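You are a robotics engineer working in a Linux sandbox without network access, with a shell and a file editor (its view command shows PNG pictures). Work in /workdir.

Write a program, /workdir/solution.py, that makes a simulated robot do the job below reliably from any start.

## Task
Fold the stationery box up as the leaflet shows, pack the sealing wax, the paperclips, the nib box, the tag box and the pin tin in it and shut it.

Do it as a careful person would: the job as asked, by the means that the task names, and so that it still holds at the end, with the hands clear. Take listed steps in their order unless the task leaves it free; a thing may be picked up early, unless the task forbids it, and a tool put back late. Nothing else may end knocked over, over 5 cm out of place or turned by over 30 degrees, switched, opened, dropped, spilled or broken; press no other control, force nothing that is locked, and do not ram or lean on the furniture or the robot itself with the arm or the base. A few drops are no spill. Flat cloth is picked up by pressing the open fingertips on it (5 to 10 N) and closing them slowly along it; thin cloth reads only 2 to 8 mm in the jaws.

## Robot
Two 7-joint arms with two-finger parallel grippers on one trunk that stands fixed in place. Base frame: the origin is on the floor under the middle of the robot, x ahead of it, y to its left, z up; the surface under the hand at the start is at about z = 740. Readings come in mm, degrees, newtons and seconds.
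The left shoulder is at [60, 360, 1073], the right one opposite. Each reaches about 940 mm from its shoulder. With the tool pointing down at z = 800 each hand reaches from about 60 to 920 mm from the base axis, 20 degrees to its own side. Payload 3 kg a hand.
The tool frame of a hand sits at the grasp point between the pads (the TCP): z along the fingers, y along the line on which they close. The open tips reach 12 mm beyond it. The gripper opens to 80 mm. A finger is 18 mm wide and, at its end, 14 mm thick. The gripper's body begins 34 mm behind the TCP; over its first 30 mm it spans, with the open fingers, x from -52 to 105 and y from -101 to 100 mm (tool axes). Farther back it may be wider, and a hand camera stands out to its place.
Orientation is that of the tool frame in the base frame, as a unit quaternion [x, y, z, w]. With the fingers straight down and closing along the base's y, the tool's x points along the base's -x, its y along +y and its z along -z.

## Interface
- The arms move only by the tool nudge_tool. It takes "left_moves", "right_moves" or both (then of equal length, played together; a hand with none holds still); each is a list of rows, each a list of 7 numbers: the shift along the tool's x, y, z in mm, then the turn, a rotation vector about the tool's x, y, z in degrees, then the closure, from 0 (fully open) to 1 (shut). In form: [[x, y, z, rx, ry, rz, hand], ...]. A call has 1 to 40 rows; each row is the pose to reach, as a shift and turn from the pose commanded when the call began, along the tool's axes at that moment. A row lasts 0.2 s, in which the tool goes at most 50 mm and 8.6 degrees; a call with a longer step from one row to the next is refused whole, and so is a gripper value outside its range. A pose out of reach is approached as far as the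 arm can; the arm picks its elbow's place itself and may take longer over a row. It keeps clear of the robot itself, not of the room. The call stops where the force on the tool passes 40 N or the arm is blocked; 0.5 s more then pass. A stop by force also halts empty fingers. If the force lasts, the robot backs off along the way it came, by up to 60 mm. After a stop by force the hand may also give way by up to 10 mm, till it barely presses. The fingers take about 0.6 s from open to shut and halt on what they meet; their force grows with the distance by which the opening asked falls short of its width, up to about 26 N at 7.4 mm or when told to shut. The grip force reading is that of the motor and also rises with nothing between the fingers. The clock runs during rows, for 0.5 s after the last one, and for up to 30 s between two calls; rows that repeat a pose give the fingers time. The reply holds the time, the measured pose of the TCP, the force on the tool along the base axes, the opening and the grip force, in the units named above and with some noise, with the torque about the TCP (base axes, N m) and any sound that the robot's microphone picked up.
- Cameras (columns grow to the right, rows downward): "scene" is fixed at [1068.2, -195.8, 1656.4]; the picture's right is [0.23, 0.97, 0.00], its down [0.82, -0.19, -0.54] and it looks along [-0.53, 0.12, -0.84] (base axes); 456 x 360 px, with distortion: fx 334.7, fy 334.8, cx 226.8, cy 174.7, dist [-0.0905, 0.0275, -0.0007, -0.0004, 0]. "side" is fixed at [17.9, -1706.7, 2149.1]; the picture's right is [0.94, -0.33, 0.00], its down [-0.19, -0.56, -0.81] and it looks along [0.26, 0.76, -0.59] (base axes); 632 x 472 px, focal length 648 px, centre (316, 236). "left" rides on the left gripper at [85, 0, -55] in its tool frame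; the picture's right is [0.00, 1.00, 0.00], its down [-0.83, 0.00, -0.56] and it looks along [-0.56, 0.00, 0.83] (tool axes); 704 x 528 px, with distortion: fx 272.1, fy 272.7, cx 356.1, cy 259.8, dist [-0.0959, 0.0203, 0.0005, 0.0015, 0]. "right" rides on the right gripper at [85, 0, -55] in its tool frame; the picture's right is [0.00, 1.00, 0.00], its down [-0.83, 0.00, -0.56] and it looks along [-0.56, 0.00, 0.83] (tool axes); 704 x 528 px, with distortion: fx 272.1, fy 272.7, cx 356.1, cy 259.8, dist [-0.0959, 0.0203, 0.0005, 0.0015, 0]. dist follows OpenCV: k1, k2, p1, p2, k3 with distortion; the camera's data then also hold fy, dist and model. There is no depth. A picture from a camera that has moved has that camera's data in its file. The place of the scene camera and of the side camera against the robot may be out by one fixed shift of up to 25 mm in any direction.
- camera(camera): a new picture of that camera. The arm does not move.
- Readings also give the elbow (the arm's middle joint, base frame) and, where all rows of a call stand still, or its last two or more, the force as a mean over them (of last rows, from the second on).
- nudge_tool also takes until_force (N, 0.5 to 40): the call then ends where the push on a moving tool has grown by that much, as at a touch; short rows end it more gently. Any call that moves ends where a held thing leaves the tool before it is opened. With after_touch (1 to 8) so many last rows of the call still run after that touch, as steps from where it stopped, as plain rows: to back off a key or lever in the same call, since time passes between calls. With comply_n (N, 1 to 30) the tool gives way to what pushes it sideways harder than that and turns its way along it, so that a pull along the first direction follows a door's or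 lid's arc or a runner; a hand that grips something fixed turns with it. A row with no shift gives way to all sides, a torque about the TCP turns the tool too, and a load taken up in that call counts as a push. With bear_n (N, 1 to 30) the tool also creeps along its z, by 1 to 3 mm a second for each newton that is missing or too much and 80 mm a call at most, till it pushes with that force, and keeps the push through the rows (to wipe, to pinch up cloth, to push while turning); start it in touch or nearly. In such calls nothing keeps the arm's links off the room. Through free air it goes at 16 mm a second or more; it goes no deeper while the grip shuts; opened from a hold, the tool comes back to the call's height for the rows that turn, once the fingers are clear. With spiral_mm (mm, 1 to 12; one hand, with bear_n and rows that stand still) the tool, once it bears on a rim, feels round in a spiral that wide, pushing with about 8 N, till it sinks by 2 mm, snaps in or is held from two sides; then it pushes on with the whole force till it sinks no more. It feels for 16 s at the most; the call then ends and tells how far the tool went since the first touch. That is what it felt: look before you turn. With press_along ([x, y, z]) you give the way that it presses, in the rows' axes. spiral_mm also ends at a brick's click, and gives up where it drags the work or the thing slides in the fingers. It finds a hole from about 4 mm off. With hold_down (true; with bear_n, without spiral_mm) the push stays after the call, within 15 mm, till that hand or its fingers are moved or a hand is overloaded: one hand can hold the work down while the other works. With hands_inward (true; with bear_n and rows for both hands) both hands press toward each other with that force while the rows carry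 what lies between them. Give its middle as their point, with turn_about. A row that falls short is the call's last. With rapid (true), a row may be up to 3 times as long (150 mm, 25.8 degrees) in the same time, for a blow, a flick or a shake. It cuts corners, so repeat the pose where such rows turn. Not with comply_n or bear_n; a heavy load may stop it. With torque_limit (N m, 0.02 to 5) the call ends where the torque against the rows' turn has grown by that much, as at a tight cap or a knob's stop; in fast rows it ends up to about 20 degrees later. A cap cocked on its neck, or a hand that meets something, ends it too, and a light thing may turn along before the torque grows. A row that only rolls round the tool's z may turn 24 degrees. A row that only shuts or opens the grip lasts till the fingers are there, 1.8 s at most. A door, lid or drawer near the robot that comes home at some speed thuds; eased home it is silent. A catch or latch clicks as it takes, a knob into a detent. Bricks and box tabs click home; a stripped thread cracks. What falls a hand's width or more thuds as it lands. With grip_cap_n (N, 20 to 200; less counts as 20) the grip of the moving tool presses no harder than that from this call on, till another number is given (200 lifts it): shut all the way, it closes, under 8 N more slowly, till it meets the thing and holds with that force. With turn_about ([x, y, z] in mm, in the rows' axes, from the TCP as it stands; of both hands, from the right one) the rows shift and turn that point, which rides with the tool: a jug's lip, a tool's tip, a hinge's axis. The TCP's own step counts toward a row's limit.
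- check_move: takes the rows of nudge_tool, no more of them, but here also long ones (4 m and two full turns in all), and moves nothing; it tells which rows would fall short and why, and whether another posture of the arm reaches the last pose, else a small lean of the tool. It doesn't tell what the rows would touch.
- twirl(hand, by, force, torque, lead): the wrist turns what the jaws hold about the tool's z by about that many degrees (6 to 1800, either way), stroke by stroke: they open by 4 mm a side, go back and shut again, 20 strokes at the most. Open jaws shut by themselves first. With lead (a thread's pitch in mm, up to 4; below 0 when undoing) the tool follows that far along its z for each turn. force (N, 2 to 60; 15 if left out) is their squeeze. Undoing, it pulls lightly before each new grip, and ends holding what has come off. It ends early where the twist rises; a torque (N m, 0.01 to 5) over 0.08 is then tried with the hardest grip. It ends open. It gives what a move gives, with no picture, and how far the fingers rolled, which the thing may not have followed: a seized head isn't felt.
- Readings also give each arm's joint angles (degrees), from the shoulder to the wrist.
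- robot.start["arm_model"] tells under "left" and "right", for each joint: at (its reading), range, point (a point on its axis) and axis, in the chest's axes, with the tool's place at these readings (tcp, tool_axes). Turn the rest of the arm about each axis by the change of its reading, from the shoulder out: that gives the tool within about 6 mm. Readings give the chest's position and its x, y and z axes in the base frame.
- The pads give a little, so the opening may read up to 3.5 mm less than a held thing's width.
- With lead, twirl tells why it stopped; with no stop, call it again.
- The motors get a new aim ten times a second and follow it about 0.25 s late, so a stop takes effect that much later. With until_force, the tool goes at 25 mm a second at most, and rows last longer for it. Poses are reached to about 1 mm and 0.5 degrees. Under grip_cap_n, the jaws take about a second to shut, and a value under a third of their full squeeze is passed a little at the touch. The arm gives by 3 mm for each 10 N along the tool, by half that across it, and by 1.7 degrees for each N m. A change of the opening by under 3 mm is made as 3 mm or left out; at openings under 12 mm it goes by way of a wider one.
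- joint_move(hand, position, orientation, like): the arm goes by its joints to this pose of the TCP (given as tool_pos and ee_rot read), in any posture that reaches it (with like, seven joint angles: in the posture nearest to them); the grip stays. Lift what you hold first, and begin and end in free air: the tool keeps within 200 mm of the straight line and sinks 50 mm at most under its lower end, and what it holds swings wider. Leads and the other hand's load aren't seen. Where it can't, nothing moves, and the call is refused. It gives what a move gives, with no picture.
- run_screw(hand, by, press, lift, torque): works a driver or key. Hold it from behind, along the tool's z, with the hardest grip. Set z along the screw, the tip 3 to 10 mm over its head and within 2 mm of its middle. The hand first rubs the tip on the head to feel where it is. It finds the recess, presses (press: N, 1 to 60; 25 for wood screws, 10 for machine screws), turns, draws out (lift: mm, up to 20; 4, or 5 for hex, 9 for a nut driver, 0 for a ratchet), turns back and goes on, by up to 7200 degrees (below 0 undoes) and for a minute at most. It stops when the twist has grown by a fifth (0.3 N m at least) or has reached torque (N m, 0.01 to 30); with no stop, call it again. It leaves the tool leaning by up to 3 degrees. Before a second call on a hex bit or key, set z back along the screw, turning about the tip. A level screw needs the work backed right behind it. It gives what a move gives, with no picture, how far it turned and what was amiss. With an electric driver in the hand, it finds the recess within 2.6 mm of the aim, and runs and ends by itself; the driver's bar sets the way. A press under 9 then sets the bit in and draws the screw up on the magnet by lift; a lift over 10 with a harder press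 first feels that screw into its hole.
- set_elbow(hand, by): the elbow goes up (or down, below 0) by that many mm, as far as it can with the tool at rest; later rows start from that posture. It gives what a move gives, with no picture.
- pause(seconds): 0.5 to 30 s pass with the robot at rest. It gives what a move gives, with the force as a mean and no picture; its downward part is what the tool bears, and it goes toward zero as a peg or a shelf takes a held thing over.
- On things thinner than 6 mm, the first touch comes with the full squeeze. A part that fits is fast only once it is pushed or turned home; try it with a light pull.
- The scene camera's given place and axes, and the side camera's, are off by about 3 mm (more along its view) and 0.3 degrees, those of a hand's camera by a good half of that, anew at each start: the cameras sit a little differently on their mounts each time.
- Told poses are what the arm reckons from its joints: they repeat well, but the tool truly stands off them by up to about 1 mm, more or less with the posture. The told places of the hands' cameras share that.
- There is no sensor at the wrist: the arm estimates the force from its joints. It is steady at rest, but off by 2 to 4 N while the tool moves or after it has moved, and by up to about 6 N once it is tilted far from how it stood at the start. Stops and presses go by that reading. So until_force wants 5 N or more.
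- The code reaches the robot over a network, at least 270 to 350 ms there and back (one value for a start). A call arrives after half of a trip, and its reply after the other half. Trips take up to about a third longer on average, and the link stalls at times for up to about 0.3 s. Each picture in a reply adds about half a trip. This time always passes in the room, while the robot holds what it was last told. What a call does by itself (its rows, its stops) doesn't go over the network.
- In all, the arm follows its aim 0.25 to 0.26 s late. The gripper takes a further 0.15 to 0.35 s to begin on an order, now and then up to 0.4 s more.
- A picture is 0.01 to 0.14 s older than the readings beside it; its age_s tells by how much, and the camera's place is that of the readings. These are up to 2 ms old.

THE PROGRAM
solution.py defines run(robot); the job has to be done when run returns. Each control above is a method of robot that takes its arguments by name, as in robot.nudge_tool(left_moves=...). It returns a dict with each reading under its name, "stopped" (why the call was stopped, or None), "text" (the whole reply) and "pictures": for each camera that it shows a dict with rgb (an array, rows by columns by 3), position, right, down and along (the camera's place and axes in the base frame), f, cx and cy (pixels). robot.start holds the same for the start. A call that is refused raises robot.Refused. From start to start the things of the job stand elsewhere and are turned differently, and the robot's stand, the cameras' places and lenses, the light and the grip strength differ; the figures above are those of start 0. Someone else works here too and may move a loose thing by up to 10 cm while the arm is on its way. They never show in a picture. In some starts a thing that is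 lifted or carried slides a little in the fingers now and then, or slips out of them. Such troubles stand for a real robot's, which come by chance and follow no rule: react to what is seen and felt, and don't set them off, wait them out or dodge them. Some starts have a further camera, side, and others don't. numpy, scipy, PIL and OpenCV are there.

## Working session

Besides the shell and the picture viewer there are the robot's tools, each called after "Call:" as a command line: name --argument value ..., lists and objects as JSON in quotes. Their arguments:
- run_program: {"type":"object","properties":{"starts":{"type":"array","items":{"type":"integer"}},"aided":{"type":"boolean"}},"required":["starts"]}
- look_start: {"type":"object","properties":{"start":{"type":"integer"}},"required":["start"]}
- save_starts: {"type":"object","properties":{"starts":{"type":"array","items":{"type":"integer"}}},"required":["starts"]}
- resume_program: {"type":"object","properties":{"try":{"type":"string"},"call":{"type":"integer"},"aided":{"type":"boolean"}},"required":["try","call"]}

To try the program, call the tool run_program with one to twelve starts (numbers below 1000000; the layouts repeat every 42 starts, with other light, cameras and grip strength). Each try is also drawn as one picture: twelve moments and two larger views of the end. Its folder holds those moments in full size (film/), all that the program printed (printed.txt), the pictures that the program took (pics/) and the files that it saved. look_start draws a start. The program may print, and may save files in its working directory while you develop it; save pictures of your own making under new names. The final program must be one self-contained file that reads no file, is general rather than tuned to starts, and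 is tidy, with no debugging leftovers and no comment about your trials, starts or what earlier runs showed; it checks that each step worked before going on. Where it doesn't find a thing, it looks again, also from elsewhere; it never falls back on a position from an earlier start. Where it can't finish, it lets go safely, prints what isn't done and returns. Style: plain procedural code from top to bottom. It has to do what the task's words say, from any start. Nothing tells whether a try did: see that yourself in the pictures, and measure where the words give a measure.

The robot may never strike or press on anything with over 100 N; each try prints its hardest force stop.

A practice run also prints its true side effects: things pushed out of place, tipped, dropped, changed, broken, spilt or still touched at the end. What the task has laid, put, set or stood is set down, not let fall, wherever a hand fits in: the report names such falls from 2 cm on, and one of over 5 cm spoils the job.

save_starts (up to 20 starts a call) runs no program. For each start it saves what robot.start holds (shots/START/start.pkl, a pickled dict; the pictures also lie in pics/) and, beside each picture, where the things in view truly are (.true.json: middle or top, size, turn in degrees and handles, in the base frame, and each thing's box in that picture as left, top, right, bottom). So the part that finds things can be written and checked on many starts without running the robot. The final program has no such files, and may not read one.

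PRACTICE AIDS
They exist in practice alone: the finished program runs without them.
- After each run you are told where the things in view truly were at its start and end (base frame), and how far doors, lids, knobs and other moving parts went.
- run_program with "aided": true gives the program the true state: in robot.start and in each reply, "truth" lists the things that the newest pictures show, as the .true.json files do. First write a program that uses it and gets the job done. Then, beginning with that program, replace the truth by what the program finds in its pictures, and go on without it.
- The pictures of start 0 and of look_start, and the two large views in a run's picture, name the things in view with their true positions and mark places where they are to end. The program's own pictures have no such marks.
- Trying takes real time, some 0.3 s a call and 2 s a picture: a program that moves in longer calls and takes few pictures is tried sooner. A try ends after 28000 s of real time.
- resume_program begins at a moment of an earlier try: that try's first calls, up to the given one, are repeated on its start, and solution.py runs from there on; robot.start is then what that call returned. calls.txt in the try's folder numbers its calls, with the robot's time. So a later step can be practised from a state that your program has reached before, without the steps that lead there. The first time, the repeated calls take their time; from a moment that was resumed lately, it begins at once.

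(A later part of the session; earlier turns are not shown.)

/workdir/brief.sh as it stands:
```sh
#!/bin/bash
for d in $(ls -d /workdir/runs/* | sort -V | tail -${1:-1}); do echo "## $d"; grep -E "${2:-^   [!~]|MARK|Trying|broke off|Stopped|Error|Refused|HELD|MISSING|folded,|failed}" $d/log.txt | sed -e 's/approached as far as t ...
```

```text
truly, parts that move: stationery box right lid wing turns from 90 (shut) to 0 (open) degrees: 0 at the start, 0 to 158.8 on the way, 93.5 at the end; stationery box right back ear turns from 90 (shut) to 0 (open) degrees: 0 at the start, -42.1 to 151 on the way, 89.8 at the end; stationery box lid turns from 90 (shut) to 0 (open) degrees: 0 at the start, -0.5 to 91.9 on the way, 90.8 at the end; stationery box lid flap turns from 90 (shut) to 0 (open) degrees: 0 at the start, 0 to 137.6 on the way, 88.5 at the end; stationery box back wall turns from 90 (shut) to 0 (open) degrees: -0 at the start, -0.1 to 90.6 on the way, 87.2 at the end; stationery box left front ear turns from 90 (shut) to 0 (open) degrees: -0 at the start, -23.3 to 148.5 on the way, 89.6 at the end; stationery box right side turns from 90 (shut) to 0 (open) degrees: 0 at the start, 0 to 150.1 on the way, 88.8 at the end; stationery box left side turns from 90 (shut) to 0 (open) degrees: 0 at the start, 0 to 146.3 on the way, 90 at the end

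start 376: the program ran to its end; ended at 1365 s after 580 calls; force stops 0; side effects: none; picture: runs/116_start376/film.png
truly, at the start (base frame, mm): stationery box middle [678.0, -5.0, 741.0], turned 33.0 degrees; sealing wax middle [658.0, -252.0, 749.0], turned 104.0 degrees; stationery box inside top [677.0, -4.0, 743.0], turned 33.0 degrees; paperclips middle [755.0, -265.0, 750.0], turned 157.0 degrees; nib box middle [626.0, 412.0, 749.0], turned -143.0 degrees; tag box middle [717.0, 535.0, 749.0], turned -70.0 degrees; pin tin middle [898.0, -131.0, 750.0], turned -55.0 degrees; stationery box lid flap middle [511.0, 247.0, 741.0], turned to 0.0 degrees (shut 90.0, open 0.0); stationery box lid middle [564.0, 167.0, 741.0], turned to -0.0 degrees (shut 90.0, open 0.0); stationery box left lid wing middle [470.0, 109.0, 741.0], turned to 0.0 degrees (shut 90.0, open 0.0); stationery box right lid wing middle [655.0, 230.0, 741.0], turned to 0.0 degrees (shut 90.0, open 0.0); stationery box back wall middle [619.0, 83.0, 741.0], turned to -0.0 degrees (shut 90.0, open 0.0); stationery box left back ear middle [519.0, 16.0, 741.0], turned to 0.0 degrees (shut 90.0, open 0.0); stationery box right back ear middle [720.0, 149.0, 741.0], turned to 0.0 degrees (shut 90.0, open 0.0); stationery box left side middle [577.0, -72.0, 741.0], turned to 0.0 degrees (shut 90.0, open 0.0); stationery box left front ear middle [636.0, -161.0, 741.0], turned to -0.0 degrees (shut 90.0, open 0.0)
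truly, at the end (base frame, mm): stationery box middle [640.0, -75.0, 741.0], turned 4.0 degrees; sealing wax middle [603.0, -78.0, 752.0], turned 4.0 degrees; stationery box inside top [640.0, -73.0, 743.0], turned 4.0 degrees; paperclips middle [603.0, -32.0, 753.0], turned -177.0 degrees; nib box middle [606.0, -120.0, 752.0], turned -176.0 degrees; tag box middle [689.0, -80.0, 752.0], turned 5.0 degrees; pin tin middle [682.0, -28.0, 753.0], turned -14.0 degrees; stationery box wall top middle [646.0, -153.0, 790.0], turned to 79.9 degrees (shut 90.0, open 0.0); stationery box left front ear middle [579.0, -158.0, 766.0], turned to 89.6 degrees (shut 90.0, open 0.0); stationery box front wall middle [646.0, -156.0, 766.0], turned to 89.5 degrees (shut 90.0, open 0.0); stationery box inner wall middle [646.0, -149.0, 767.0], turned to 99.1 degrees (shut 90.0, open 0.0); stationery box lid flap middle [646.0, -146.0, 763.0], turned to 87.7 degrees (shut 90.0, open 0.0); stationery box left side middle [544.0, -82.0, 766.0], turned to 89.7 degrees (shut 90.0, open 0.0); stationery box left lid wing middle [549.0, -79.0, 768.0], turned to 92.3 degrees (shut 90.0, open 0.0); stationery box lid middle [640.0, -70.0, 786.0], turned to 92.5 degrees (shut 90.0, open 0.0); stationery box right front ear middle [713.0, -148.0, 766.0], turned to 89.6 degrees (shut 90.0, open 0.0)
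truly, parts that move: stationery box lid flap turns from 90 (shut) to 0 (open) degrees: 0 at the start, 0 to 135.6 on the way, 87.7 at the end; stationery box lid turns from 90 (shut) to 0 (open) degrees: -0 at the start, -0.5 to 92.5 on the way, 92.5 at the end; stationery box left lid wing turns from 90 (shut) to 0 (open) degrees: 0 at the start, 0 to 157 on the way, 92.3 at the end; stationery box right lid wing turns from 90 (shut) to 0 (open) degrees: 0 at the start, 0 to 159.1 on the way, 93.6 at the end; stationery box back wall turns from 90 (shut) to 0 (open) degrees: -0 at the start, -1.2 to 90.6 on the way, 90 at the end; stationery box left back ear turns from 90 (shut) to 0 (open) degrees: 0 at the start, -32.5 to 154.8 on the way, 91.4 at the end; stationery box right back ear turns from 90 (shut) to 0 (open) degrees: 0 at the start, -33.6 to 147.8 on the way, 87.7 at the end; stationery box left side turns from 90 (shut) to 0 (open) degrees: 0 at the start, 0 to 147.7 on the way, 89.7 at the end

start 379: the program ran to its end; ended at 1373 s after 580 calls; force stops 0; side effects: none; picture: runs/116_start379/film.png
truly, at the start (base frame, mm): stationery box middle [680.0, 249.0, 741.0], turned 123.0 degrees; sealing wax middle [653.0, -181.0, 749.0], turned -36.0 degrees; stationery box inside top [679.0, 248.0, 743.0], turned 123.0 degrees; paperclips middle [540.0, -266.0, 750.0], turned 150.0 degrees; nib box middle [599.0, 535.0, 749.0], turned -177.0 degrees; tag box middle [812.0, 535.0, 749.0], turned -45.0 degrees; pin tin middle [738.0, -335.0, 750.0], turned 60.0 degrees; stationery box right side middle [614.0, 350.0, 741.0], turned to 0.0 degrees (shut 90.0, open 0.0); stationery box right back ear middle [526.0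, 293.0, 741.0], turned to 0.0 degrees (shut 90.0, open 0.0); stationery box back wall middle [592.0, 191.0, 741.0], turned to -0.0 degrees (shut 90.0, open 0.0); stationery box right front ear middle [705.0, 409.0, 741.0], turned to -0.0 degrees (shut 90.0, open 0.0); stationery box right lid wing middle [445.0, 227.0, 741.0], turned to 0.0 degrees (shut 90.0, open 0.0); stationery box front wall middle [769.0, 307.0, 741.0], turned to -0.0 degrees (shut 90.0, open 0.0); stationery box lid middle [507.0, 137.0, 741.0], turned to -0.0 degrees (shut 90.0, open 0.0); stationery box wall top middle [792.0, 322.0, 741.0], turned to -0.0 degrees (shut 90.0, open 0.0); stationery box inner wall middle [814.0, 336.0, 741.0], turned to -0.0 degrees (shut 90.0, open 0.0)
truly, at the end (base frame, mm): stationery box middle [612.0, 74.0, 741.0], turned -180.0 degrees; sealing wax middle [575.0, 70.0, 752.0], turned 0.0 degrees; stationery box inside top [612.0, 72.0, 743.0], turned -180.0 degrees; paperclips middle [577.0, 114.0, 753.0], turned 180.0 degrees; nib box middle [574.0, 26.0, 752.0], turned 179.0 degrees; tag box middle [661.0, 63.0, 752.0], turned 1.0 degrees; pin tin middle [656.0, 113.0, 753.0], turned 100.0 degrees; stationery box wall top middle [612.0, 153.0, 790.0], turned to 80.2 degrees (shut 90.0, open 0.0); stationery box right front ear middle [545.0, 152.0, 766.0], turned to 89.6 degrees (shut 90.0, open 0.0); stationery box front wall middle [612.0, 156.0, 766.0], turned to 89.5 degrees (shut 90.0, open 0.0); stationery box inner wall middle [612.0, 149.0, 767.0], turned to 98.8 degrees (shut 90.0, open 0.0); stationery box lid flap middle [612.0, 144.0, 763.0], turned to 85.3 degrees (shut 90.0, open 0.0); stationery box lid middle [612.0, 67.0, 786.0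], turned to 94.5 degrees (shut 90.0, open 0.0); stationery box right side middle [516.0, 74.0, 766.0], turned to 89.9 degrees (shut 90.0, open 0.0); stationery box right lid wing middle [521.0, 70.0, 768.0], turned to 92.2 degrees (shut 90.0, open 0.0); stationery box left front ear middle [680.0, 153.0, 766.0], turned to 89.6 degrees (shut 90.0, open 0.0)
truly, parts that move: stationery box right side turns from 90 (shut) to 0 (open) degrees: 0 at the start, 0 to 147.4 on the way, 89.9 at the end; stationery box right back ear turns from 90 (shut) to 0 (open) degrees: 0 at the start, -31 to 152.8 on the way, 90.7 at the end; stationery box back wall turns from 90 (shut) to 0 (open) degrees: -0 at the start, -0.1 to 89.8 on the way, 87.9 at the end; stationery box right front ear turns from 90 (shut) to 0 (open) degrees: -0 at the start, -25.9 to 148.2 on the way, 89.6 at the end; stationery box right lid wing turns from 90 (shut) to 0 (open) degrees: 0 at the start, 0 to 156.8 on the way, 92.2 at the end; stationery box front wall turns from 90 (shut) to 0 (open) degrees: -0 at the start, -0 to 90.5 on the way, 89.5 at the end; stationery box lid turns from 90 (shut) to 0 (open) degrees: -0 at the start, -0.4 to 94.5 on the way, 94.5 at the end; stationery box wall top turns from 90 (shut) to 0 (open) degrees: -0 at the start, -0.1 to 97.6 on the way, 80.2 at the end

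start 383: the program ran to its end; ended at 1338 s after 585 calls; force stops 0; side effects: none; picture: runs/116_start383/film.png
truly, at the start (base frame, mm): stationery box middle [574.0, 23.0, 741.0], turned 18.0 degrees; sealing wax middle [609.0, -234.0, 749.0], turned -37.0 degrees; stationery box inside top [574.0, 24.0, 743.0], turned 18.0 degrees; paperclips middle [748.0, -189.0, 750.0], turned -106.0 degrees; nib box middle [440.0, 445.0, 749.0], turned 111.0 degrees; tag box middle [634.0, 399.0, 749.0], turned 85.0 degrees; pin tin middle [488.0, -332.0, 750.0], turned -88.0 degrees; stationery box right lid wing middle [614.0, 256.0, 741.0], turned to 0.0 degrees (shut 90.0, open 0.0); stationery box right back ear middle [656.0, 160.0, 741.0], turned to 0.0 degrees (shut 90.0, open 0.0); stationery box lid middle [510.0, 219.0, 741.0], turned to 0.0 degrees (shut 90.0, open 0.0); stationery box lid flap middle [480.0, 310.0, 741.0], turned to 0.0 degrees (shut 90.0, open 0.0); stationery box back wall middle [541.0, 123.0, 741.0], turned to -0.0 degrees (shut 90.0, open 0.0); stationery box right side middle [689.0, 60.0, 741.0], turned to 0.0 degrees (shut 90.0, open 0.0); stationery box inner wall middle [624.0, -129.0, 741.0], turned to 0.0 degrees (shut 90.0, open 0.0); stationery box left lid wing middle [404.0, 187.0, 741.0], turned to 0.0 degrees (shut 90.0, open 0.0); stationery box wall top middle [616.0, -104.0, 741.0], turned to -0.0 degrees (shut 90.0, open 0.0)
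truly, at the end (base frame, mm): stationery box middle [581.0, -71.0, 741.0], turned 1.0 degrees; sealing wax middle [541.0, -72.0, 752.0], turned 1.0 degrees; stationery box inside top [581.0, -69.0, 743.0], turned 1.0 degrees; paperclips middle [545.0, -27.0, 753.0], turned 1.0 degrees; nib box middle [546.0, -114.0, 752.0], turned 1.0 degrees; tag box middle [629.0, -78.0, 752.0], turned -179.0 degrees; pin tin middle [623.0, -28.0, 753.0], turned -37.0 degrees; stationery box wall top middle [582.0, -149.0, 790.0], turned to 80.0 degrees (shut 90.0, open 0.0); stationery box lid flap middle [582.0, -141.0, 773.0], turned to 88.0 degrees (shut 90.0, open 0.0); stationery box left front ear middle [515.0, -150.0, 766.0], turned to 89.6 degrees (shut 90.0, open 0.0); stationery box front wall middle [582.0, -152.0, 766.0], turned to 89.5 degrees (shut 90.0, open 0.0); stationery box inner wall middle [582.0, -145.0, 767.0], turned to 99.0 degrees (shut 90.0, open 0.0); stationery box lid middle [581.0, -63.0, 791.0], turned to 91.4 degrees (shut 90.0, open 0.0); stationery box right front ear middle [650.0, -148.0, 766.0], turned to 89.6 degrees (shut 90.0, open 0.0); stationery box left lid wing middle [489.0, -69.0, 773.0], turned to 92.0 degrees (shut 90.0, open 0.0); stationery box left side middle [484.0, -72.0, 766.0], turned to 89.8 degrees (shut 90.0, open 0.0)
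truly, parts that move: stationery box right lid wing turns from 90 (shut) to 0 (open) degrees: 0 at the start, 0 to 159.3 on the way, 93.7 at the end; stationery box right back ear turns from 90 (shut) to 0 (open) degrees: 0 at the start, -40.8 to 147.3 on the way, 87.4 at the end; stationery box lid turns from 90 (shut) to 0 (open) degrees: 0 at the start, -0.5 to 91.9 on the way, 91.4 at the end; stationery box lid flap turns from 90 (shut) to 0 (open) degrees: 0 at the start, 0 to 135.3 on the way, 88 at the end; stationery box back wall turns from 90 (shut) to 0 (open) degrees: -0 at the start, -0.8 to 90.6 on the way, 87.3 at the end; stationery box right side turns from 90 (shut) to 0 (open) degrees: 0 at the start, 0 to 149.8 on the way, 89.1 at the end; stationery box inner wall turns from 90 (shut) to 0 (open) degrees: 0 at the start, 0 to 112.4 on the way, 99 at the end; stationery box left lid wing turns from 90 (shut) to 0 (open) degrees: 0 at the start, 0 to 156.5 on the way, 92 at the end

start 387: the program ran to its end; ended at 1194 s after 487 calls; force stops 0; side effects: none; picture: runs/116_start387/film.png
truly, at the start (base frame, mm): stationery box middle [551.0, 229.0, 741.0], turned -171.0 degrees; sealing wax middle [571.0, -232.0, 749.0], turned -125.0 degrees; stationery box inside top [551.0, 228.0, 743.0], turned -171.0 degrees; paperclips middle [680.0, -238.0, 750.0], turned 82.0 degrees; nib box middle [429.0, 444.0, 749.0], turned 149.0 degrees; tag box middle [650.0, 506.0, 749.0], turned 38.0 degrees; pin tin middle [663.0, -354.0, 750.0], turned 159.0 degrees; stationery box front wall middle [535.0, 334.0, 741.0], turned to -0.0 degrees (shut 90.0, open 0.0); stationery box wall top middle [531.0, 361.0, 741.0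], turned to -0.0 degrees (shut 90.0, open 0.0); stationery box inner wall middle [527.0, 388.0, 741.0], turned to 0.0 degrees (shut 90.0, open 0.0); stationery box right front ear middle [415.0, 318.0, 741.0], turned to -0.0 degrees (shut 90.0, open 0.0); stationery box lid flap middle [595.0, -70.0, 741.0], turned to 0.0 degrees (shut 90.0, open 0.0); stationery box right side middle [431.0, 212.0, 741.0], turned to 0.0 degrees (shut 90.0, open 0.0); stationery box left front ear middle [654.0, 354.0, 741.0], turned to -0.0 degrees (shut 90.0, open 0.0); stationery box left side middle [670.0, 247.0, 741.0], turned to 0.0 degrees (shut 90.0, open 0.0); stationery box lid middle [581.0, 25.0, 741.0], turned to 0.0 degrees (shut 90.0, open 0.0)
truly, at the end (base frame, mm): stationery box middle [539.0, 63.0, 741.0], turned -177.0 degrees; sealing wax middle [500.0, 59.0, 752.0], turned -177.0 degrees; stationery box inside top [539.0, 62.0, 743.0], turned -177.0 degrees; paperclips middle [502.0, 104.0, 753.0], turned -176.0 degrees; nib box middle [504.0, 14.0, 752.0], turned -177.0 degrees; tag box middle [586.0, 54.0, 752.0], turned 3.0 degrees; pin tin middle [580.0, 102.0, 753.0], turned -148.0 degrees; stationery box wall top middle [535.0, 142.0, 790.0], turned to 80.0 degrees (shut 90.0, open 0.0); stationery box front wall middle [535.0, 145.0, 766.0], turned to 89.5 degrees (shut 90.0, open 0.0); stationery box inner wall middle [535.0, 138.0, 767.0], turned to 99.0 degrees (shut 90.0, open 0.0); stationery box lid flap middle [535.0, 135.0, 763.0], turned to 87.7 degrees (shut 90.0, open 0.0); stationery box left front ear middle [602.0, 145.0, 766.0], turned to 89.6 degrees (shut 90.0, open 0.0); stationery box right front ear middle [468.0, 139.0, 766.0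], turned to 89.6 degrees (shut 90.0, open 0.0); stationery box lid middle [539.0, 58.0, 786.0], turned to 92.5 degrees (shut 90.0, open 0.0); stationery box left lid wing middle [630.0, 65.0, 768.0], turned to 93.0 degrees (shut 90.0, open 0.0); stationery box left side middle [635.0, 68.0, 766.0], turned to 89.5 degrees (shut 90.0, open 0.0)
truly, parts that move: stationery box front wall turns from 90 (shut) to 0 (open) degrees: -0 at the start, -0 to 90.5 on the way, 89.5 at the end; stationery box wall top turns from 90 (shut) to 0 (open) degrees: -0 at the start, -0.1 to 98.1 on the way, 80 at the end; stationery box inner wall turns from 90 (shut) to 0 (open) degrees: 0 at the start, 0 to 110.6 on the way, 99 at the end; stationery box right front ear turns from 90 (shut) to 0 (open) degrees: -0 at the start, -27.1 to 148.4 on the way, 89.6 at the end; stationery box lid flap turns from 90 (shut) to 0 (open) degrees: 0 at the start, 0 to 133.6 on the way, 87.7 at the end; stationery box right side turns from 90 (shut) to 0 (open) degrees: 0 at the start, 0 to 147.6 on the way, 90 at the end; stationery box left front ear turns from 90 (shut) to 0 (open) degrees: -0 at the start, -40.6 to 146.6 on the way, 89.6 at the end; stationery box left side turns from 90 (shut) to 0 (open) degrees: 0 at the start, 0 to 149.8 on the way, 89.5 at the end

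start 391: the program ran to its end; ended at 1308 s after 553 calls; force stops 0; side effects: none; picture: runs/116_start391/film.png
truly, at the start (base frame, mm): stationery box middle [659.0, 28.0, 741.0], turned -4.0 degrees; sealing wax middle [700.0, -226.0, 749.0], turned -168.0 degrees; stationery box inside top [659.0, 30.0, 743.0], turned -4.0 degrees; paperclips middle [834.0, -266.0, 750.0], turned 176.0 degrees; nib box middle [481.0, 452.0, 749.0], turned 74.0 degrees; tag box middle [618.0, 551.0, 749.0], turned -173.0 degrees; pin tin middle [568.0, -220.0, 750.0], turned 139.0 degrees; stationery box inner wall middle [648.0, -132.0, 741.0], turned to 0.0 degrees (shut 90.0, open 0.0); stationery box wall top middle [650.0, -105.0, 741.0], turned to -0.0 degrees (shut 90.0, open 0.0); stationery box front wall middle [652.0, -78.0, 741.0], turned to -0.0 degrees (shut 90.0, open 0.0); stationery box left front ear middle [531.0, -71.0, 741.0], turned to -0.0 degrees (shut 90.0, open 0.0); stationery box right front ear middle [772.0, -88.0, 741.0], turned to -0.0 degrees (shut 90.0, open 0.0); stationery box left lid wing middle [564.0, 245.0, 741.0], turned to 0.0 degrees (shut 90.0, open 0.0); stationery box left back ear middle [547.0, 141.0, 741.0], turned to 0.0 degrees (shut 90.0, open 0.0); stationery box left side middle [539.0, 36.0, 741.0], turned to 0.0 degrees (shut 90.0, open 0.0); stationery box right side middle [780.0, 19.0, 741.0], turned to 0.0 degrees (shut 90.0, open 0.0)
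truly, at the end (base frame, mm): stationery box middle [642.0, -71.0, 741.0], turned 1.0 degrees; sealing wax middle [603.0, -72.0, 752.0], turned -180.0 degrees; stationery box inside top [642.0, -69.0, 743.0], turned 1.0 degrees; paperclips middle [606.0, -26.0, 753.0], turned -178.0 degrees; tag box middle [688.0, -80.0, 752.0], turned -179.0 degrees; pin tin middle [683.0, -28.0, 753.0], turned -171.0 degrees; stationery box wall top middle [643.0, -149.0, 790.0], turned to 79.8 degrees (shut 90.0, open 0.0); stationery box left front ear middle [576.0, -150.0, 765.0], turned to 89.6 degrees (shut 90.0, open 0.0); stationery box front wall middle [643.0, -153.0, 766.0], turned to 89.5 degrees (shut 90.0, open 0.0); stationery box inner wall middle [643.0, -146.0, 767.0], turned to 99.2 degrees (shut 90.0, open 0.0); stationery box lid flap middle [643.0, -142.0, 763.0], turned to 87.7 degrees (shut 90.0, open 0.0); stationery box left side middle [545.0, -72.0, 766.0], turned to 90.1 degrees (shut 90.0, open 0.0); stationery box left lid wing middle [551.0, -70.0, 768.0], turned to 94.2 degrees (shut 90.0, open 0.0); stationery box lid middle [642.0, -66.0, 786.0], turned to 92.5 degrees (shut 90.0, open 0.0); stationery box right front ear middle [710.0, -148.0, 766.0], turned to 89.6 degrees (shut 90.0, open 0.0); stationery box left back ear middle [571.0, 6.0, 765.0], turned to 91.0 degrees (shut 90.0, open 0.0)
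truly, parts that move: stationery box inner wall turns from 90 (shut) to 0 (open) degrees: 0 at the start, 0 to 110.9 on the way, 99.2 at the end; stationery box wall top turns from 90 (shut) to 0 (open) degrees: -0 at the start, -0.1 to 98.1 on the way, 79.8 at the end; stationery box front wall turns from 90 (shut) to 0 (open) degrees: -0 at the start, -0 to 90.5 on the way, 89.5 at the end; stationery box left front ear turns from 90 (shut) to 0 (open) degrees: -0 at the start, -25.9 to 149.5 on the way, 89.6 at the end; stationery box right front ear turns from 90 (shut) to 0 (open) degrees: -0 at the start, -39.4 to 147 on the way, 89.6 at the end; stationery box left lid wing turns from 90 (shut) to 0 (open) degrees: 0 at the start, 0 to 160 on the way, 94.2 at the end; stationery box left back ear turns from 90 (shut) to 0 (open) degrees: 0 at the start, -30.4 to 153.1 on the way, 91 at the end; stationery box left side turns from 90 (shut) to 0 (open) degrees: 0 at the start, 0 to 147.3 on the way, 90.1 at the end

start 397: the program ran to its end; ended at 1222 s after 534 calls; force stops 0; side effects: none; picture: runs/116_start397/film.png
truly, at the start (base frame, mm): stationery box middle [538.0, 103.0, 741.0], turned -148.0 degrees; sealing wax middle [459.0, -236.0, 749.0], turned 155.0 degrees; stationery box inside top [539.0, 102.0, 743.0], turned -148.0 degrees; paperclips middle [653.0, -477.0, 750.0], turned -116.0 degrees; nib box middle [564.0, 382.0, 749.0], turned -99.0 degrees; tag box middle [438.0, 386.0, 749.0], turned -154.0 degrees; pin tin middle [454.0, -364.0, 750.0], turned 80.0 degrees; stationery box left front ear middle [583.0, 259.0, 741.0], turned to -0.0 degrees (shut 90.0, open 0.0); stationery box left side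 middle [641.0, 168.0, 741.0], turned to 0.0 degrees (shut 90.0, open 0.0); stationery box wall top middle [468.0, 216.0, 741.0], turned to -0.0 degrees (shut 90.0, open 0.0); stationery box front wall middle [482.0, 193.0, 741.0], turned to -0.0 degrees (shut 90.0, open 0.0); stationery box inner wall middle [453.0, 239.0, 741.0], turned to 0.0 degrees (shut 90.0, open 0.0); stationery box right lid wing middle [556.0, -133.0, 741.0], turned to 0.0 degrees (shut 90.0, open 0.0); stationery box lid flap middle [699.0, -152.0, 741.0], turned to 0.0 degrees (shut 90.0, open 0.0); stationery box left back ear middle [696.0, 79.0, 741.0], turned to 0.0 degrees (shut 90.0, open 0.0); stationery box lid middle [648.0, -71.0, 741.0], turned to 0.0 degrees (shut 90.0, open 0.0)
truly, at the end (base frame, mm): stationery box middle [575.0, 70.0, 741.0], turned -178.0 degrees; sealing wax middle [537.0, 64.0, 752.0], turned -178.0 degrees; stationery box inside top [575.0, 68.0, 743.0], turned -178.0 degrees; paperclips middle [539.0, 109.0, 753.0], turned 2.0 degrees; nib box middle [540.0, 22.0, 752.0], turned -178.0 degrees; tag box middle [622.0, 61.0, 752.0], turned -177.0 degrees; pin tin middle [617.0, 109.0, 753.0], turned 122.0 degrees; stationery box wall top middle [572.0, 148.0, 790.0], turned to 79.7 degrees (shut 90.0, open 0.0); stationery box lid flap middle [572.0, 140.0, 770.0], turned to 87.1 degrees (shut 90.0, open 0.0); stationery box front wall middle [572.0, 152.0, 766.0], turned to 89.5 degrees (shut 90.0, open 0.0); stationery box inner wall middle [572.0, 145.0, 767.0], turned to 99.3 degrees (shut 90.0, open 0.0); stationery box right front ear middle [504.0, 146.0, 766.0], turned to 89.6 degrees (shut 90.0, open 0.0); stationery box left front ear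 middle [639.0, 151.0, 766.0], turned to 89.6 degrees (shut 90.0, open 0.0); stationery box lid middle [575.0, 63.0, 790.0], turned to 92.5 degrees (shut 90.0, open 0.0); stationery box right lid wing middle [484.0, 62.0, 771.0], turned to 93.0 degrees (shut 90.0, open 0.0); stationery box right side middle [478.0, 66.0, 766.0], turned to 89.9 degrees (shut 90.0, open 0.0)
truly, parts that move: stationery box left front ear turns from 90 (shut) to 0 (open) degrees: -0 at the start, -40.3 to 150.9 on the way, 89.6 at the end; stationery box left side turns from 90 (shut) to 0 (open) degrees: 0 at the start, 0 to 149.9 on the way, 88.8 at the end; stationery box wall top turns from 90 (shut) to 0 (open) degrees: -0 at the start, -0.1 to 97.5 on the way, 79.7 at the end; stationery box front wall turns from 90 (shut) to 0 (open) degrees: -0 at the start, -0 to 90.5 on the way, 89.5 at the end; stationery box inner wall turns from 90 (shut) to 0 (open) degrees: 0 at the start, 0 to 113.2 on the way, 99.3 at the end; stationery box right lid wing turns from 90 (shut) to 0 (open) degrees: 0 at the start, 0 to 158.2 on the way, 93 at the end; stationery box lid flap turns from 90 (shut) to 0 (open) degrees: 0 at the start, 0 to 133.9 on the way, 87.1 at the end; stationery box left back ear turns from 90 (shut) to 0 (open) degrees: 0 at the start, -41.1 to 151.5 on the way, 90 at the end

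start 403: the program ran to its end; ended at 1255 s after 538 calls; force stops 0; side effects: none; picture: runs/116_start403/film.png
truly, at the start (base frame, mm): stationery box middle [541.0, 148.0, 741.0], turned 5.0 degrees; sealing wax middle [625.0, -132.0, 749.0], turned -56.0 degrees; stationery box inside top [541.0, 150.0, 743.0], turned 5.0 degrees; paperclips middle [703.0, -286.0, 750.0], turned -117.0 degrees; nib box middle [446.0, 524.0, 749.0], turned 113.0 degrees; tag box middle [540.0, 549.0, 749.0], turned -67.0 degrees; pin tin middle [515.0, -235.0, 750.0], turned -106.0 degrees; stationery box lid middle [523.0, 354.0, 741.0], turned to 0.0 degrees (shut 90.0, open 0.0); stationery box back wall middle [532.0, 254.0, 741.0], turned to -0.0 degrees (shut 90.0, open 0.0); stationery box left lid wing middle [413.0, 347.0, 741.0], turned to 0.0 degrees (shut 90.0, open 0.0); stationery box left back ear middle [412.0, 243.0, 741.0], turned to 0.0 degrees (shut 90.0, open 0.0); stationery box lid flap middle [515.0, 449.0, 741.0], turned to 0.0 degrees (shut 90.0, open 0.0); stationery box right lid wing middle [633.0, 366.0, 741.0], turned to 0.0 degrees (shut 90.0, open 0.0); stationery box right back ear middle [652.0, 264.0, 741.0], turned to 0.0 degrees (shut 90.0, open 0.0); stationery box left side middle [421.0, 138.0, 741.0], turned to 0.0 degrees (shut 90.0, open 0.0); stationery box inner wall middle [555.0, -11.0, 741.0], turned to 0.0 degrees (shut 90.0, open 0.0)
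truly, at the end (base frame, mm): stationery box middle [577.0, -70.0, 741.0], turned 1.0 degrees; paperclips middle [543.0, -29.0, 753.0], turned 0.0 degrees; nib box middle [542.0, -115.0, 752.0], turned 0.0 degrees; tag box middle [625.0, -79.0, 752.0], turned 1.0 degrees; stationery box wall top middle [578.0, -148.0, 790.0], turned to 79.8 degrees (shut 90.0, open 0.0); stationery box lid flap middle [577.0, -140.0, 776.0], turned to 88.7 degrees (shut 90.0, open 0.0); stationery box front wall middle [578.0, -152.0, 766.0], turned to 89.5 degrees (shut 90.0, open 0.0); stationery box left front ear middle [510.0, -149.0, 765.0], turned to 89.6 degrees (shut 90.0, open 0.0); stationery box inner wall middle [578.0, -145.0, 767.0], turned to 99.2 degrees (shut 90.0, open 0.0); stationery box lid middle [577.0, -63.0, 793.0], turned to 90.4 degrees (shut 90.0, open 0.0); stationery box left lid wing middle [486.0, -67.0, 774.0], turned to 92.7 degrees (shut 90.0, open 0.0); stationery box left side middle [480.0, -71.0, 766.0], turned to 90.2 degrees (shut 90.0, open 0.0); stationery box right lid wing middle [668.0, -66.0, 774.0], turned to 92.0 degrees (shut 90.0, open 0.0); stationery box right side middle [674.0, -69.0, 766.0], turned to 89.4 degrees (shut 90.0, open 0.0); stationery box back wall middle [576.0, 13.0, 766.0], turned to 87.2 degrees (shut 90.0, open 0.0); stationery box left back ear middle [507.0, 8.0, 765.0], turned to 89.4 degrees (shut 90.0, open 0.0)
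truly, parts that move: stationery box lid turns from 90 (shut) to 0 (open) degrees: 0 at the start, -0.5 to 91.9 on the way, 90.4 at the end; stationery box back wall turns from 90 (shut) to 0 (open) degrees: -0 at the start, -0.1 to 90.5 on the way, 87.2 at the end; stationery box left lid wing turns from 90 (shut) to 0 (open) degrees: 0 at the start, 0 to 157.6 on the way, 92.7 at the end; stationery box left back ear turns from 90 (shut) to 0 (open) degrees: 0 at the start, -28 to 152.8 on the way, 89.4 at the end; stationery box lid flap turns from 90 (shut) to 0 (open) degrees: 0 at the start, 0 to 135.8 on the way, 88.7 at the end; stationery box right lid wing turns from 90 (shut) to 0 (open) degrees: 0 at the start, 0 to 156.6 on the way, 92 at the end; stationery box right back ear turns from 90 (shut) to 0 (open) degrees: 0 at the start, -40.5 to 149.6 on the way, 89.1 at the end; stationery box left side turns from 90 (shut) to 0 (open) degrees: 0 at the start, 0 to 146.8 on the way, 90.2 at the end

start 409: the program ran to its end; ended at 1849 s after 849 calls; force stops 0; side effects: none; picture: runs/116_start409/film.png
truly, at the start (base frame, mm): stationery box middle [651.0, 188.0, 741.0], turned 17.0 degrees; sealing wax middle [679.0, -73.0, 749.0], turned -175.0 degrees; stationery box inside top [650.0, 190.0, 743.0], turned 17.0 degrees; paperclips middle [658.0, -276.0, 750.0], turned -33.0 degrees; nib box middle [526.0, 644.0, 749.0], turned 95.0 degrees; tag box middle [806.0, 616.0, 749.0], turned -107.0 degrees; pin tin middle [707.0, -153.0, 750.0], turned 166.0 degrees; stationery box left lid wing middle [484.0, 356.0, 741.0], turned to 0.0 degrees (shut 90.0, open 0.0); stationery box lid middle [591.0, 385.0, 741.0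], turned to 0.0 degrees (shut 90.0, open 0.0); stationery box lid flap middle [563.0, 477.0, 741.0], turned to 0.0 degrees (shut 90.0, open 0.0); stationery box left back ear middle [505.0, 253.0, 741.0], turned to 0.0 degrees (shut 90.0, open 0.0); stationery box back wall middle [620.0, 289.0, 741.0], turned to -0.0 degrees (shut 90.0, open 0.0); stationery box left front ear middle [567.0, 50.0, 741.0], turned to -0.0 degrees (shut 90.0, open 0.0); stationery box right lid wing middle [696.0, 420.0, 741.0], turned to 0.0 degrees (shut 90.0, open 0.0); stationery box right back ear middle [735.0, 324.0, 741.0], turned to 0.0 degrees (shut 90.0, open 0.0); stationery box left side middle [536.0, 153.0, 741.0], turned to 0.0 degrees (shut 90.0, open 0.0)
truly, at the end (base frame, mm): stationery box middle [655.0, -69.0, 741.0], turned 1.0 degrees; sealing wax middle [617.0, -72.0, 752.0], turned -178.0 degrees; stationery box inside top [655.0, -67.0, 743.0], turned 1.0 degrees; paperclips middle [621.0, -26.0, 753.0], turned 1.0 degrees; nib box middle [620.0, -117.0, 752.0], turned 1.0 degrees; tag box middle [704.0, -78.0, 752.0], turned 1.0 degrees; pin tin middle [697.0, -27.0, 753.0], turned -153.0 degrees; stationery box left front ear middle [590.0, -149.0, 765.0], turned to 89.6 degrees (shut 90.0, open 0.0); stationery box wall top middle [657.0, -148.0, 790.0], turned to 79.7 degrees (shut 90.0, open 0.0); stationery box lid flap middle [657.0, -139.0, 774.0], turned to 88.2 degrees (shut 90.0, open 0.0); stationery box front wall middle [657.0, -151.0, 766.0], turned to 89.5 degrees (shut 90.0, open 0.0); stationery box inner wall middle [657.0, -144.0, 767.0], turned to 99.3 degrees (shut 90.0, open 0.0); stationery box left lid wing middle [564.0, -68.0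, 773.0], turned to 92.1 degrees (shut 90.0, open 0.0); stationery box left side middle [559.0, -71.0, 766.0], turned to 90.2 degrees (shut 90.0, open 0.0); stationery box lid middle [655.0, -62.0, 792.0], turned to 91.1 degrees (shut 90.0, open 0.0); stationery box right front ear middle [725.0, -146.0, 766.0], turned to 89.6 degrees (shut 90.0, open 0.0)
truly, parts that move: stationery box left lid wing turns from 90 (shut) to 0 (open) degrees: 0 at the start, 0 to 156.5 on the way, 92.1 at the end; stationery box lid turns from 90 (shut) to 0 (open) degrees: 0 at the start, -0.5 to 92 on the way, 91.1 at the end; stationery box lid flap turns from 90 (shut) to 0 (open) degrees: 0 at the start, 0 to 135.6 on the way, 88.2 at the end; stationery box left back ear turns from 90 (shut) to 0 (open) degrees: 0 at the start, -32.3 to 152.9 on the way, 90.2 at the end; stationery box back wall turns from 90 (shut) to 0 (open) degrees: -0 at the start, -0.9 to 90.5 on the way, 87.3 at the end; stationery box left front ear turns from 90 (shut) to 0 (open) degrees: -0 at the start, -27.1 to 148.5 on the way, 89.6 at the end; stationery box right lid wing turns from 90 (shut) to 0 (open) degrees: 0 at the start, 0 to 160.2 on the way, 94.3 at the end; stationery box right back ear turns from 90 (shut) to 0 (open) degrees: 0 at the start, -29.4 to 150 on the way, 89.2 at the end

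start 415: the program ran to its end; ended at 1207 s after 510 calls; force stops 0; side effects: none; picture: runs/116_start415/film.png
truly, at the start (base frame, mm): stationery box middle [561.0, -123.0, 741.0], turned -26.0 degrees; sealing wax middle [688.0, -367.0, 749.0], turned 177.0 degrees; stationery box inside top [562.0, -121.0, 743.0], turned -26.0 degrees; paperclips middle [410.0, -337.0, 750.0], turned -85.0 degrees; nib box middle [494.0, 419.0, 749.0], turned 42.0 degrees; tag box middle [557.0, 291.0, 749.0], turned 175.0 degrees; pin tin middle [471.0, -436.0, 750.0], turned -160.0 degrees; stationery box inner wall middle [490.0, -266.0, 741.0], turned to 0.0 degrees (shut 90.0, open 0.0); stationery box left lid wing middle [555.0, 114.0, 741.0], turned to 0.0 degrees (shut 90.0, open 0.0); stationery box right front ear middle [621.0, -273.0, 741.0], turned to -0.0 degrees (shut 90.0, open 0.0); stationery box wall top middle [502.0, -242.0, 741.0], turned to -0.0 degrees (shut 90.0, open 0.0); stationery box front wall middle [514.0, -218.0, 741.0], turned to -0.0 degrees (shut 90.0, open 0.0); stationery box left back ear middle [500.0, 25.0, 741.0], turned to 0.0 degrees (shut 90.0, open 0.0); stationery box lid middle [652.0, 62.0, 741.0], turned to 0.0 degrees (shut 90.0, open 0.0); stationery box lid flap middle [695.0, 148.0, 741.0], turned to 0.0 degrees (shut 90.0, open 0.0); stationery box back wall middle [608.0, -28.0, 741.0], turned to -0.0 degrees (shut 90.0, open 0.0)
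truly, at the end (base frame, mm): stationery box middle [585.0, -68.0, 741.0], turned -2.0 degrees; sealing wax middle [546.0, -68.0, 752.0], turned 179.0 degrees; stationery box inside top [585.0, -67.0, 743.0], turned -2.0 degrees; paperclips middle [552.0, -24.0, 753.0], turned -2.0 degrees; nib box middle [547.0, -111.0, 752.0], turned -1.0 degrees; tag box middle [631.0, -78.0, 752.0], turned 179.0 degrees; pin tin middle [627.0, -29.0, 753.0], turned -112.0 degrees; stationery box wall top middle [582.0, -147.0, 790.0], turned to 79.1 degrees (shut 90.0, open 0.0); stationery box lid flap middle [583.0, -139.0, 773.0], turned to 88.0 degrees (shut 90.0, open 0.0); stationery box left front ear middle [515.0, -145.0, 765.0], turned to 89.6 degrees (shut 90.0, open 0.0); stationery box front wall middle [582.0, -150.0, 766.0], turned to 89.5 degrees (shut 90.0, open 0.0); stationery box inner wall middle [583.0, -143.0, 767.0], turned to 99.9 degrees (shut 90.0, open 0.0); stationery box right front ear middle [650.0, -149.0, 766.0], turned to 89.6 degrees (shut 90.0, open 0.0); stationery box lid middle [585.0, -61.0, 791.0], turned to 91.5 degrees (shut 90.0, open 0.0); stationery box left lid wing middle [494.0, -62.0, 773.0], turned to 93.1 degrees (shut 90.0, open 0.0); stationery box left side middle [488.0, -66.0, 766.0], turned to 90.1 degrees (shut 90.0, open 0.0)
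truly, parts that move: stationery box inner wall turns from 90 (shut) to 0 (open) degrees: 0 at the start, -0.4 to 112.7 on the way, 99.9 at the end; stationery box left lid wing turns from 90 (shut) to 0 (open) degrees: 0 at the start, 0 to 158.1 on the way, 93.1 at the end; stationery box right front ear turns from 90 (shut) to 0 (open) degrees: -0 at the start, -36.8 to 151.1 on the way, 89.6 at the end; stationery box wall top turns from 90 (shut) to 0 (open) degrees: -0 at the start, -0.1 to 93.5 on the way, 79.1 at the end; stationery box front wall turns from 90 (shut) to 0 (open) degrees: -0 at the start, -0 to 90.5 on the way, 89.5 at the end; stationery box left back ear turns from 90 (shut) to 0 (open) degrees: 0 at the start, -34.5 to 152.4 on the way, 90.2 at the end; stationery box lid turns from 90 (shut) to 0 (open) degrees: 0 at the start, -0.5 to 92 on the way, 91.5 at the end; stationery box lid flap turns from 90 (shut) to 0 (open) degrees: 0 at the start, 0 to 134.5 on the way, 88 at the end
```

```bash
cd /workdir; ./brief.sh 12 '^   [!~]|Trying|broke off|Stopped|Error|Refused|MISSING|folded,|failed' | grep -v "heard: click, click" | grep -v '^$'; for d in runs/116_*; do echo -n "${d##*start}: folds $(grep -c 'MARK.*fold' $d/log.txt) rests $(grep -c 'MARK.*rest_' $d/log.txt) packs $(grep -c '^DO.*pack' $d/log.txt) shuts $(grep -c 'shut_lid>hover' $d/log.txt); "; done
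```

```text
## /workdir/runs/116_start329
The box is folded, packed and shut.
## /workdir/runs/116_start336
The box is folded, packed and shut.
## /workdir/runs/116_start353
   ~ 34 sealing wax free [541.0 -295.0 9.0 0.0] was [476.0 -335.0 9.0 0.0]
A step broke off: the sealing wax has moved.
   ! 246 ['stopped in row 1 (right hand): the held thing left the tool
   ~ 449 nib box held [-1.2 0.3 10.7 1.0] was [-0.2 -0.2 7.9 0.0]
The box is folded, packed and shut.
## /workdir/runs/116_start376
   ~ 57 pin tin free [878.0 -136.0 10.0 0.0] was [898.0 -131.0 10.0 0.0]
   ~ 58 pin tin free [875.0 -137.0 10.0 0.0] was [878.0 -136.0 10.0 0.0]
   ~ 521 pin tin free [737.0 -430.0 10.0 0.0] was [666.0 -426.0 10.0 0.0]
A step broke off: the pin tin has moved.
The box is folded, packed and shut.
## /workdir/runs/116_start379
   ~ 538 pin tin held [-0.1 -0.2 11.8 0.0] was [-0.2 -0.1 7.0 0.0]
The box is folded, packed and shut.
## /workdir/runs/116_start383
   ! 483 ["stopped in row 8 (right hand): the force on the tool changed by as much as was asked
   ! 484 ["stopped in row 4 (right hand): the force on the tool changed by as much as was asked
A step broke off: a finger met something beside the nib box.
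The box is folded, packed and shut.
## /workdir/runs/116_start387
   ~ 402 nib box held [0.9 0.3 9.5 2.0] was [0.9 0.0 6.8 0.0]
   ~ 423 tag box held [1.9 0.2 10.0 1.0] was [1.0 0.2 7.3 0.0]
The box is folded, packed and shut.
## /workdir/runs/116_start391
   ! 19 ['stopped in row 13 (right hand): the held thing left the tool
A step broke off: stopped in row 13 (right hand): the held thing left the tool
   ! 245 ['stopped in row 1 (right hand): the held thing left the tool
   ~ 490 tag box held [0.1 0.3 11.8 1.0] was [1.0 -0.2 7.4 0.0]
   ! 492 ["stopped in row 3 (left hand): the force on the tool changed by as much as was asked
The box is folded, packed and shut.
## /workdir/runs/116_start397
The box is folded, packed and shut.
## /workdir/runs/116_start403
The box is folded, packed and shut.
## /workdir/runs/116_start409
THINGS 84 nib box MISSING 0.6s
THINGS 106 nib box MISSING 0.4s
THINGS 127 nib box MISSING 0.4s
THINGS 148 nib box MISSING 0.5s
THINGS 168 nib box MISSING 0.4s
THINGS 188 nib box MISSING 0.4s
THINGS 224 nib box MISSING 0.5s
THINGS 260 nib box MISSING 0.3s
THINGS 288 nib box MISSING 0.4s
THINGS 317 nib box MISSING 0.6s
THINGS 359 nib box MISSING 0.4s
THINGS 394 nib box MISSING 0.4s
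THINGS 424 nib box MISSING 0.5s
THINGS 453 nib box MISSING 0.5s
THINGS 476 nib box MISSING 0.5s
THINGS 532 nib box MISSING 0.5s
THINGS 567 nib box MISSING 0.4s
THINGS 602 nib box MISSING 0.4s
THINGS 631 nib box MISSING 0.4s
   ~ 647 sealing wax free [877.0 -385.0 9.0 0.0] was [811.0 -404.0 9.0 0.0]
A step broke off: the sealing wax has moved.
SEEN 675 sealing wax MISSING 1.5s
THINGS 679 sealing wax [-73.4 -341.0 9.0] yaw4 tilt0 err[-0.9 -2.7 0.0 0.0]; nib box MISSING 0.5s
The box is folded, packed and shut.
## /workdir/runs/116_start415
   ~ 430 tag box free [500.0 331.0 9.0 0.0] was [556.0 350.0 9.0 0.0]
A step broke off: the tag box has moved.
The box is folded, packed and shut.
329: folds 14 rests 1 packs 5 shuts 1; 336: folds 14 rests 1 packs 5 shuts 1; 353: folds 14 rests 1 packs 5 shuts 1; 376: folds 14 rests 1 packs 6 shuts 1; 379: folds 15 rests 1 packs 5 shuts 1; 383: folds 14 rests 1 packs 7 shuts 1; 387: folds 14 rests 1 packs 5 shuts 1; 391: folds 14 rests 1 packs 5 shuts 1; 397: folds 14 rests 1 packs 5 shuts 1; 403: folds 14 rests 1 packs 5 shuts 1; 409: folds 14 rests 1 packs 6 shuts 1; 415: folds 14 rests 1 packs 6 shuts 1; 
```

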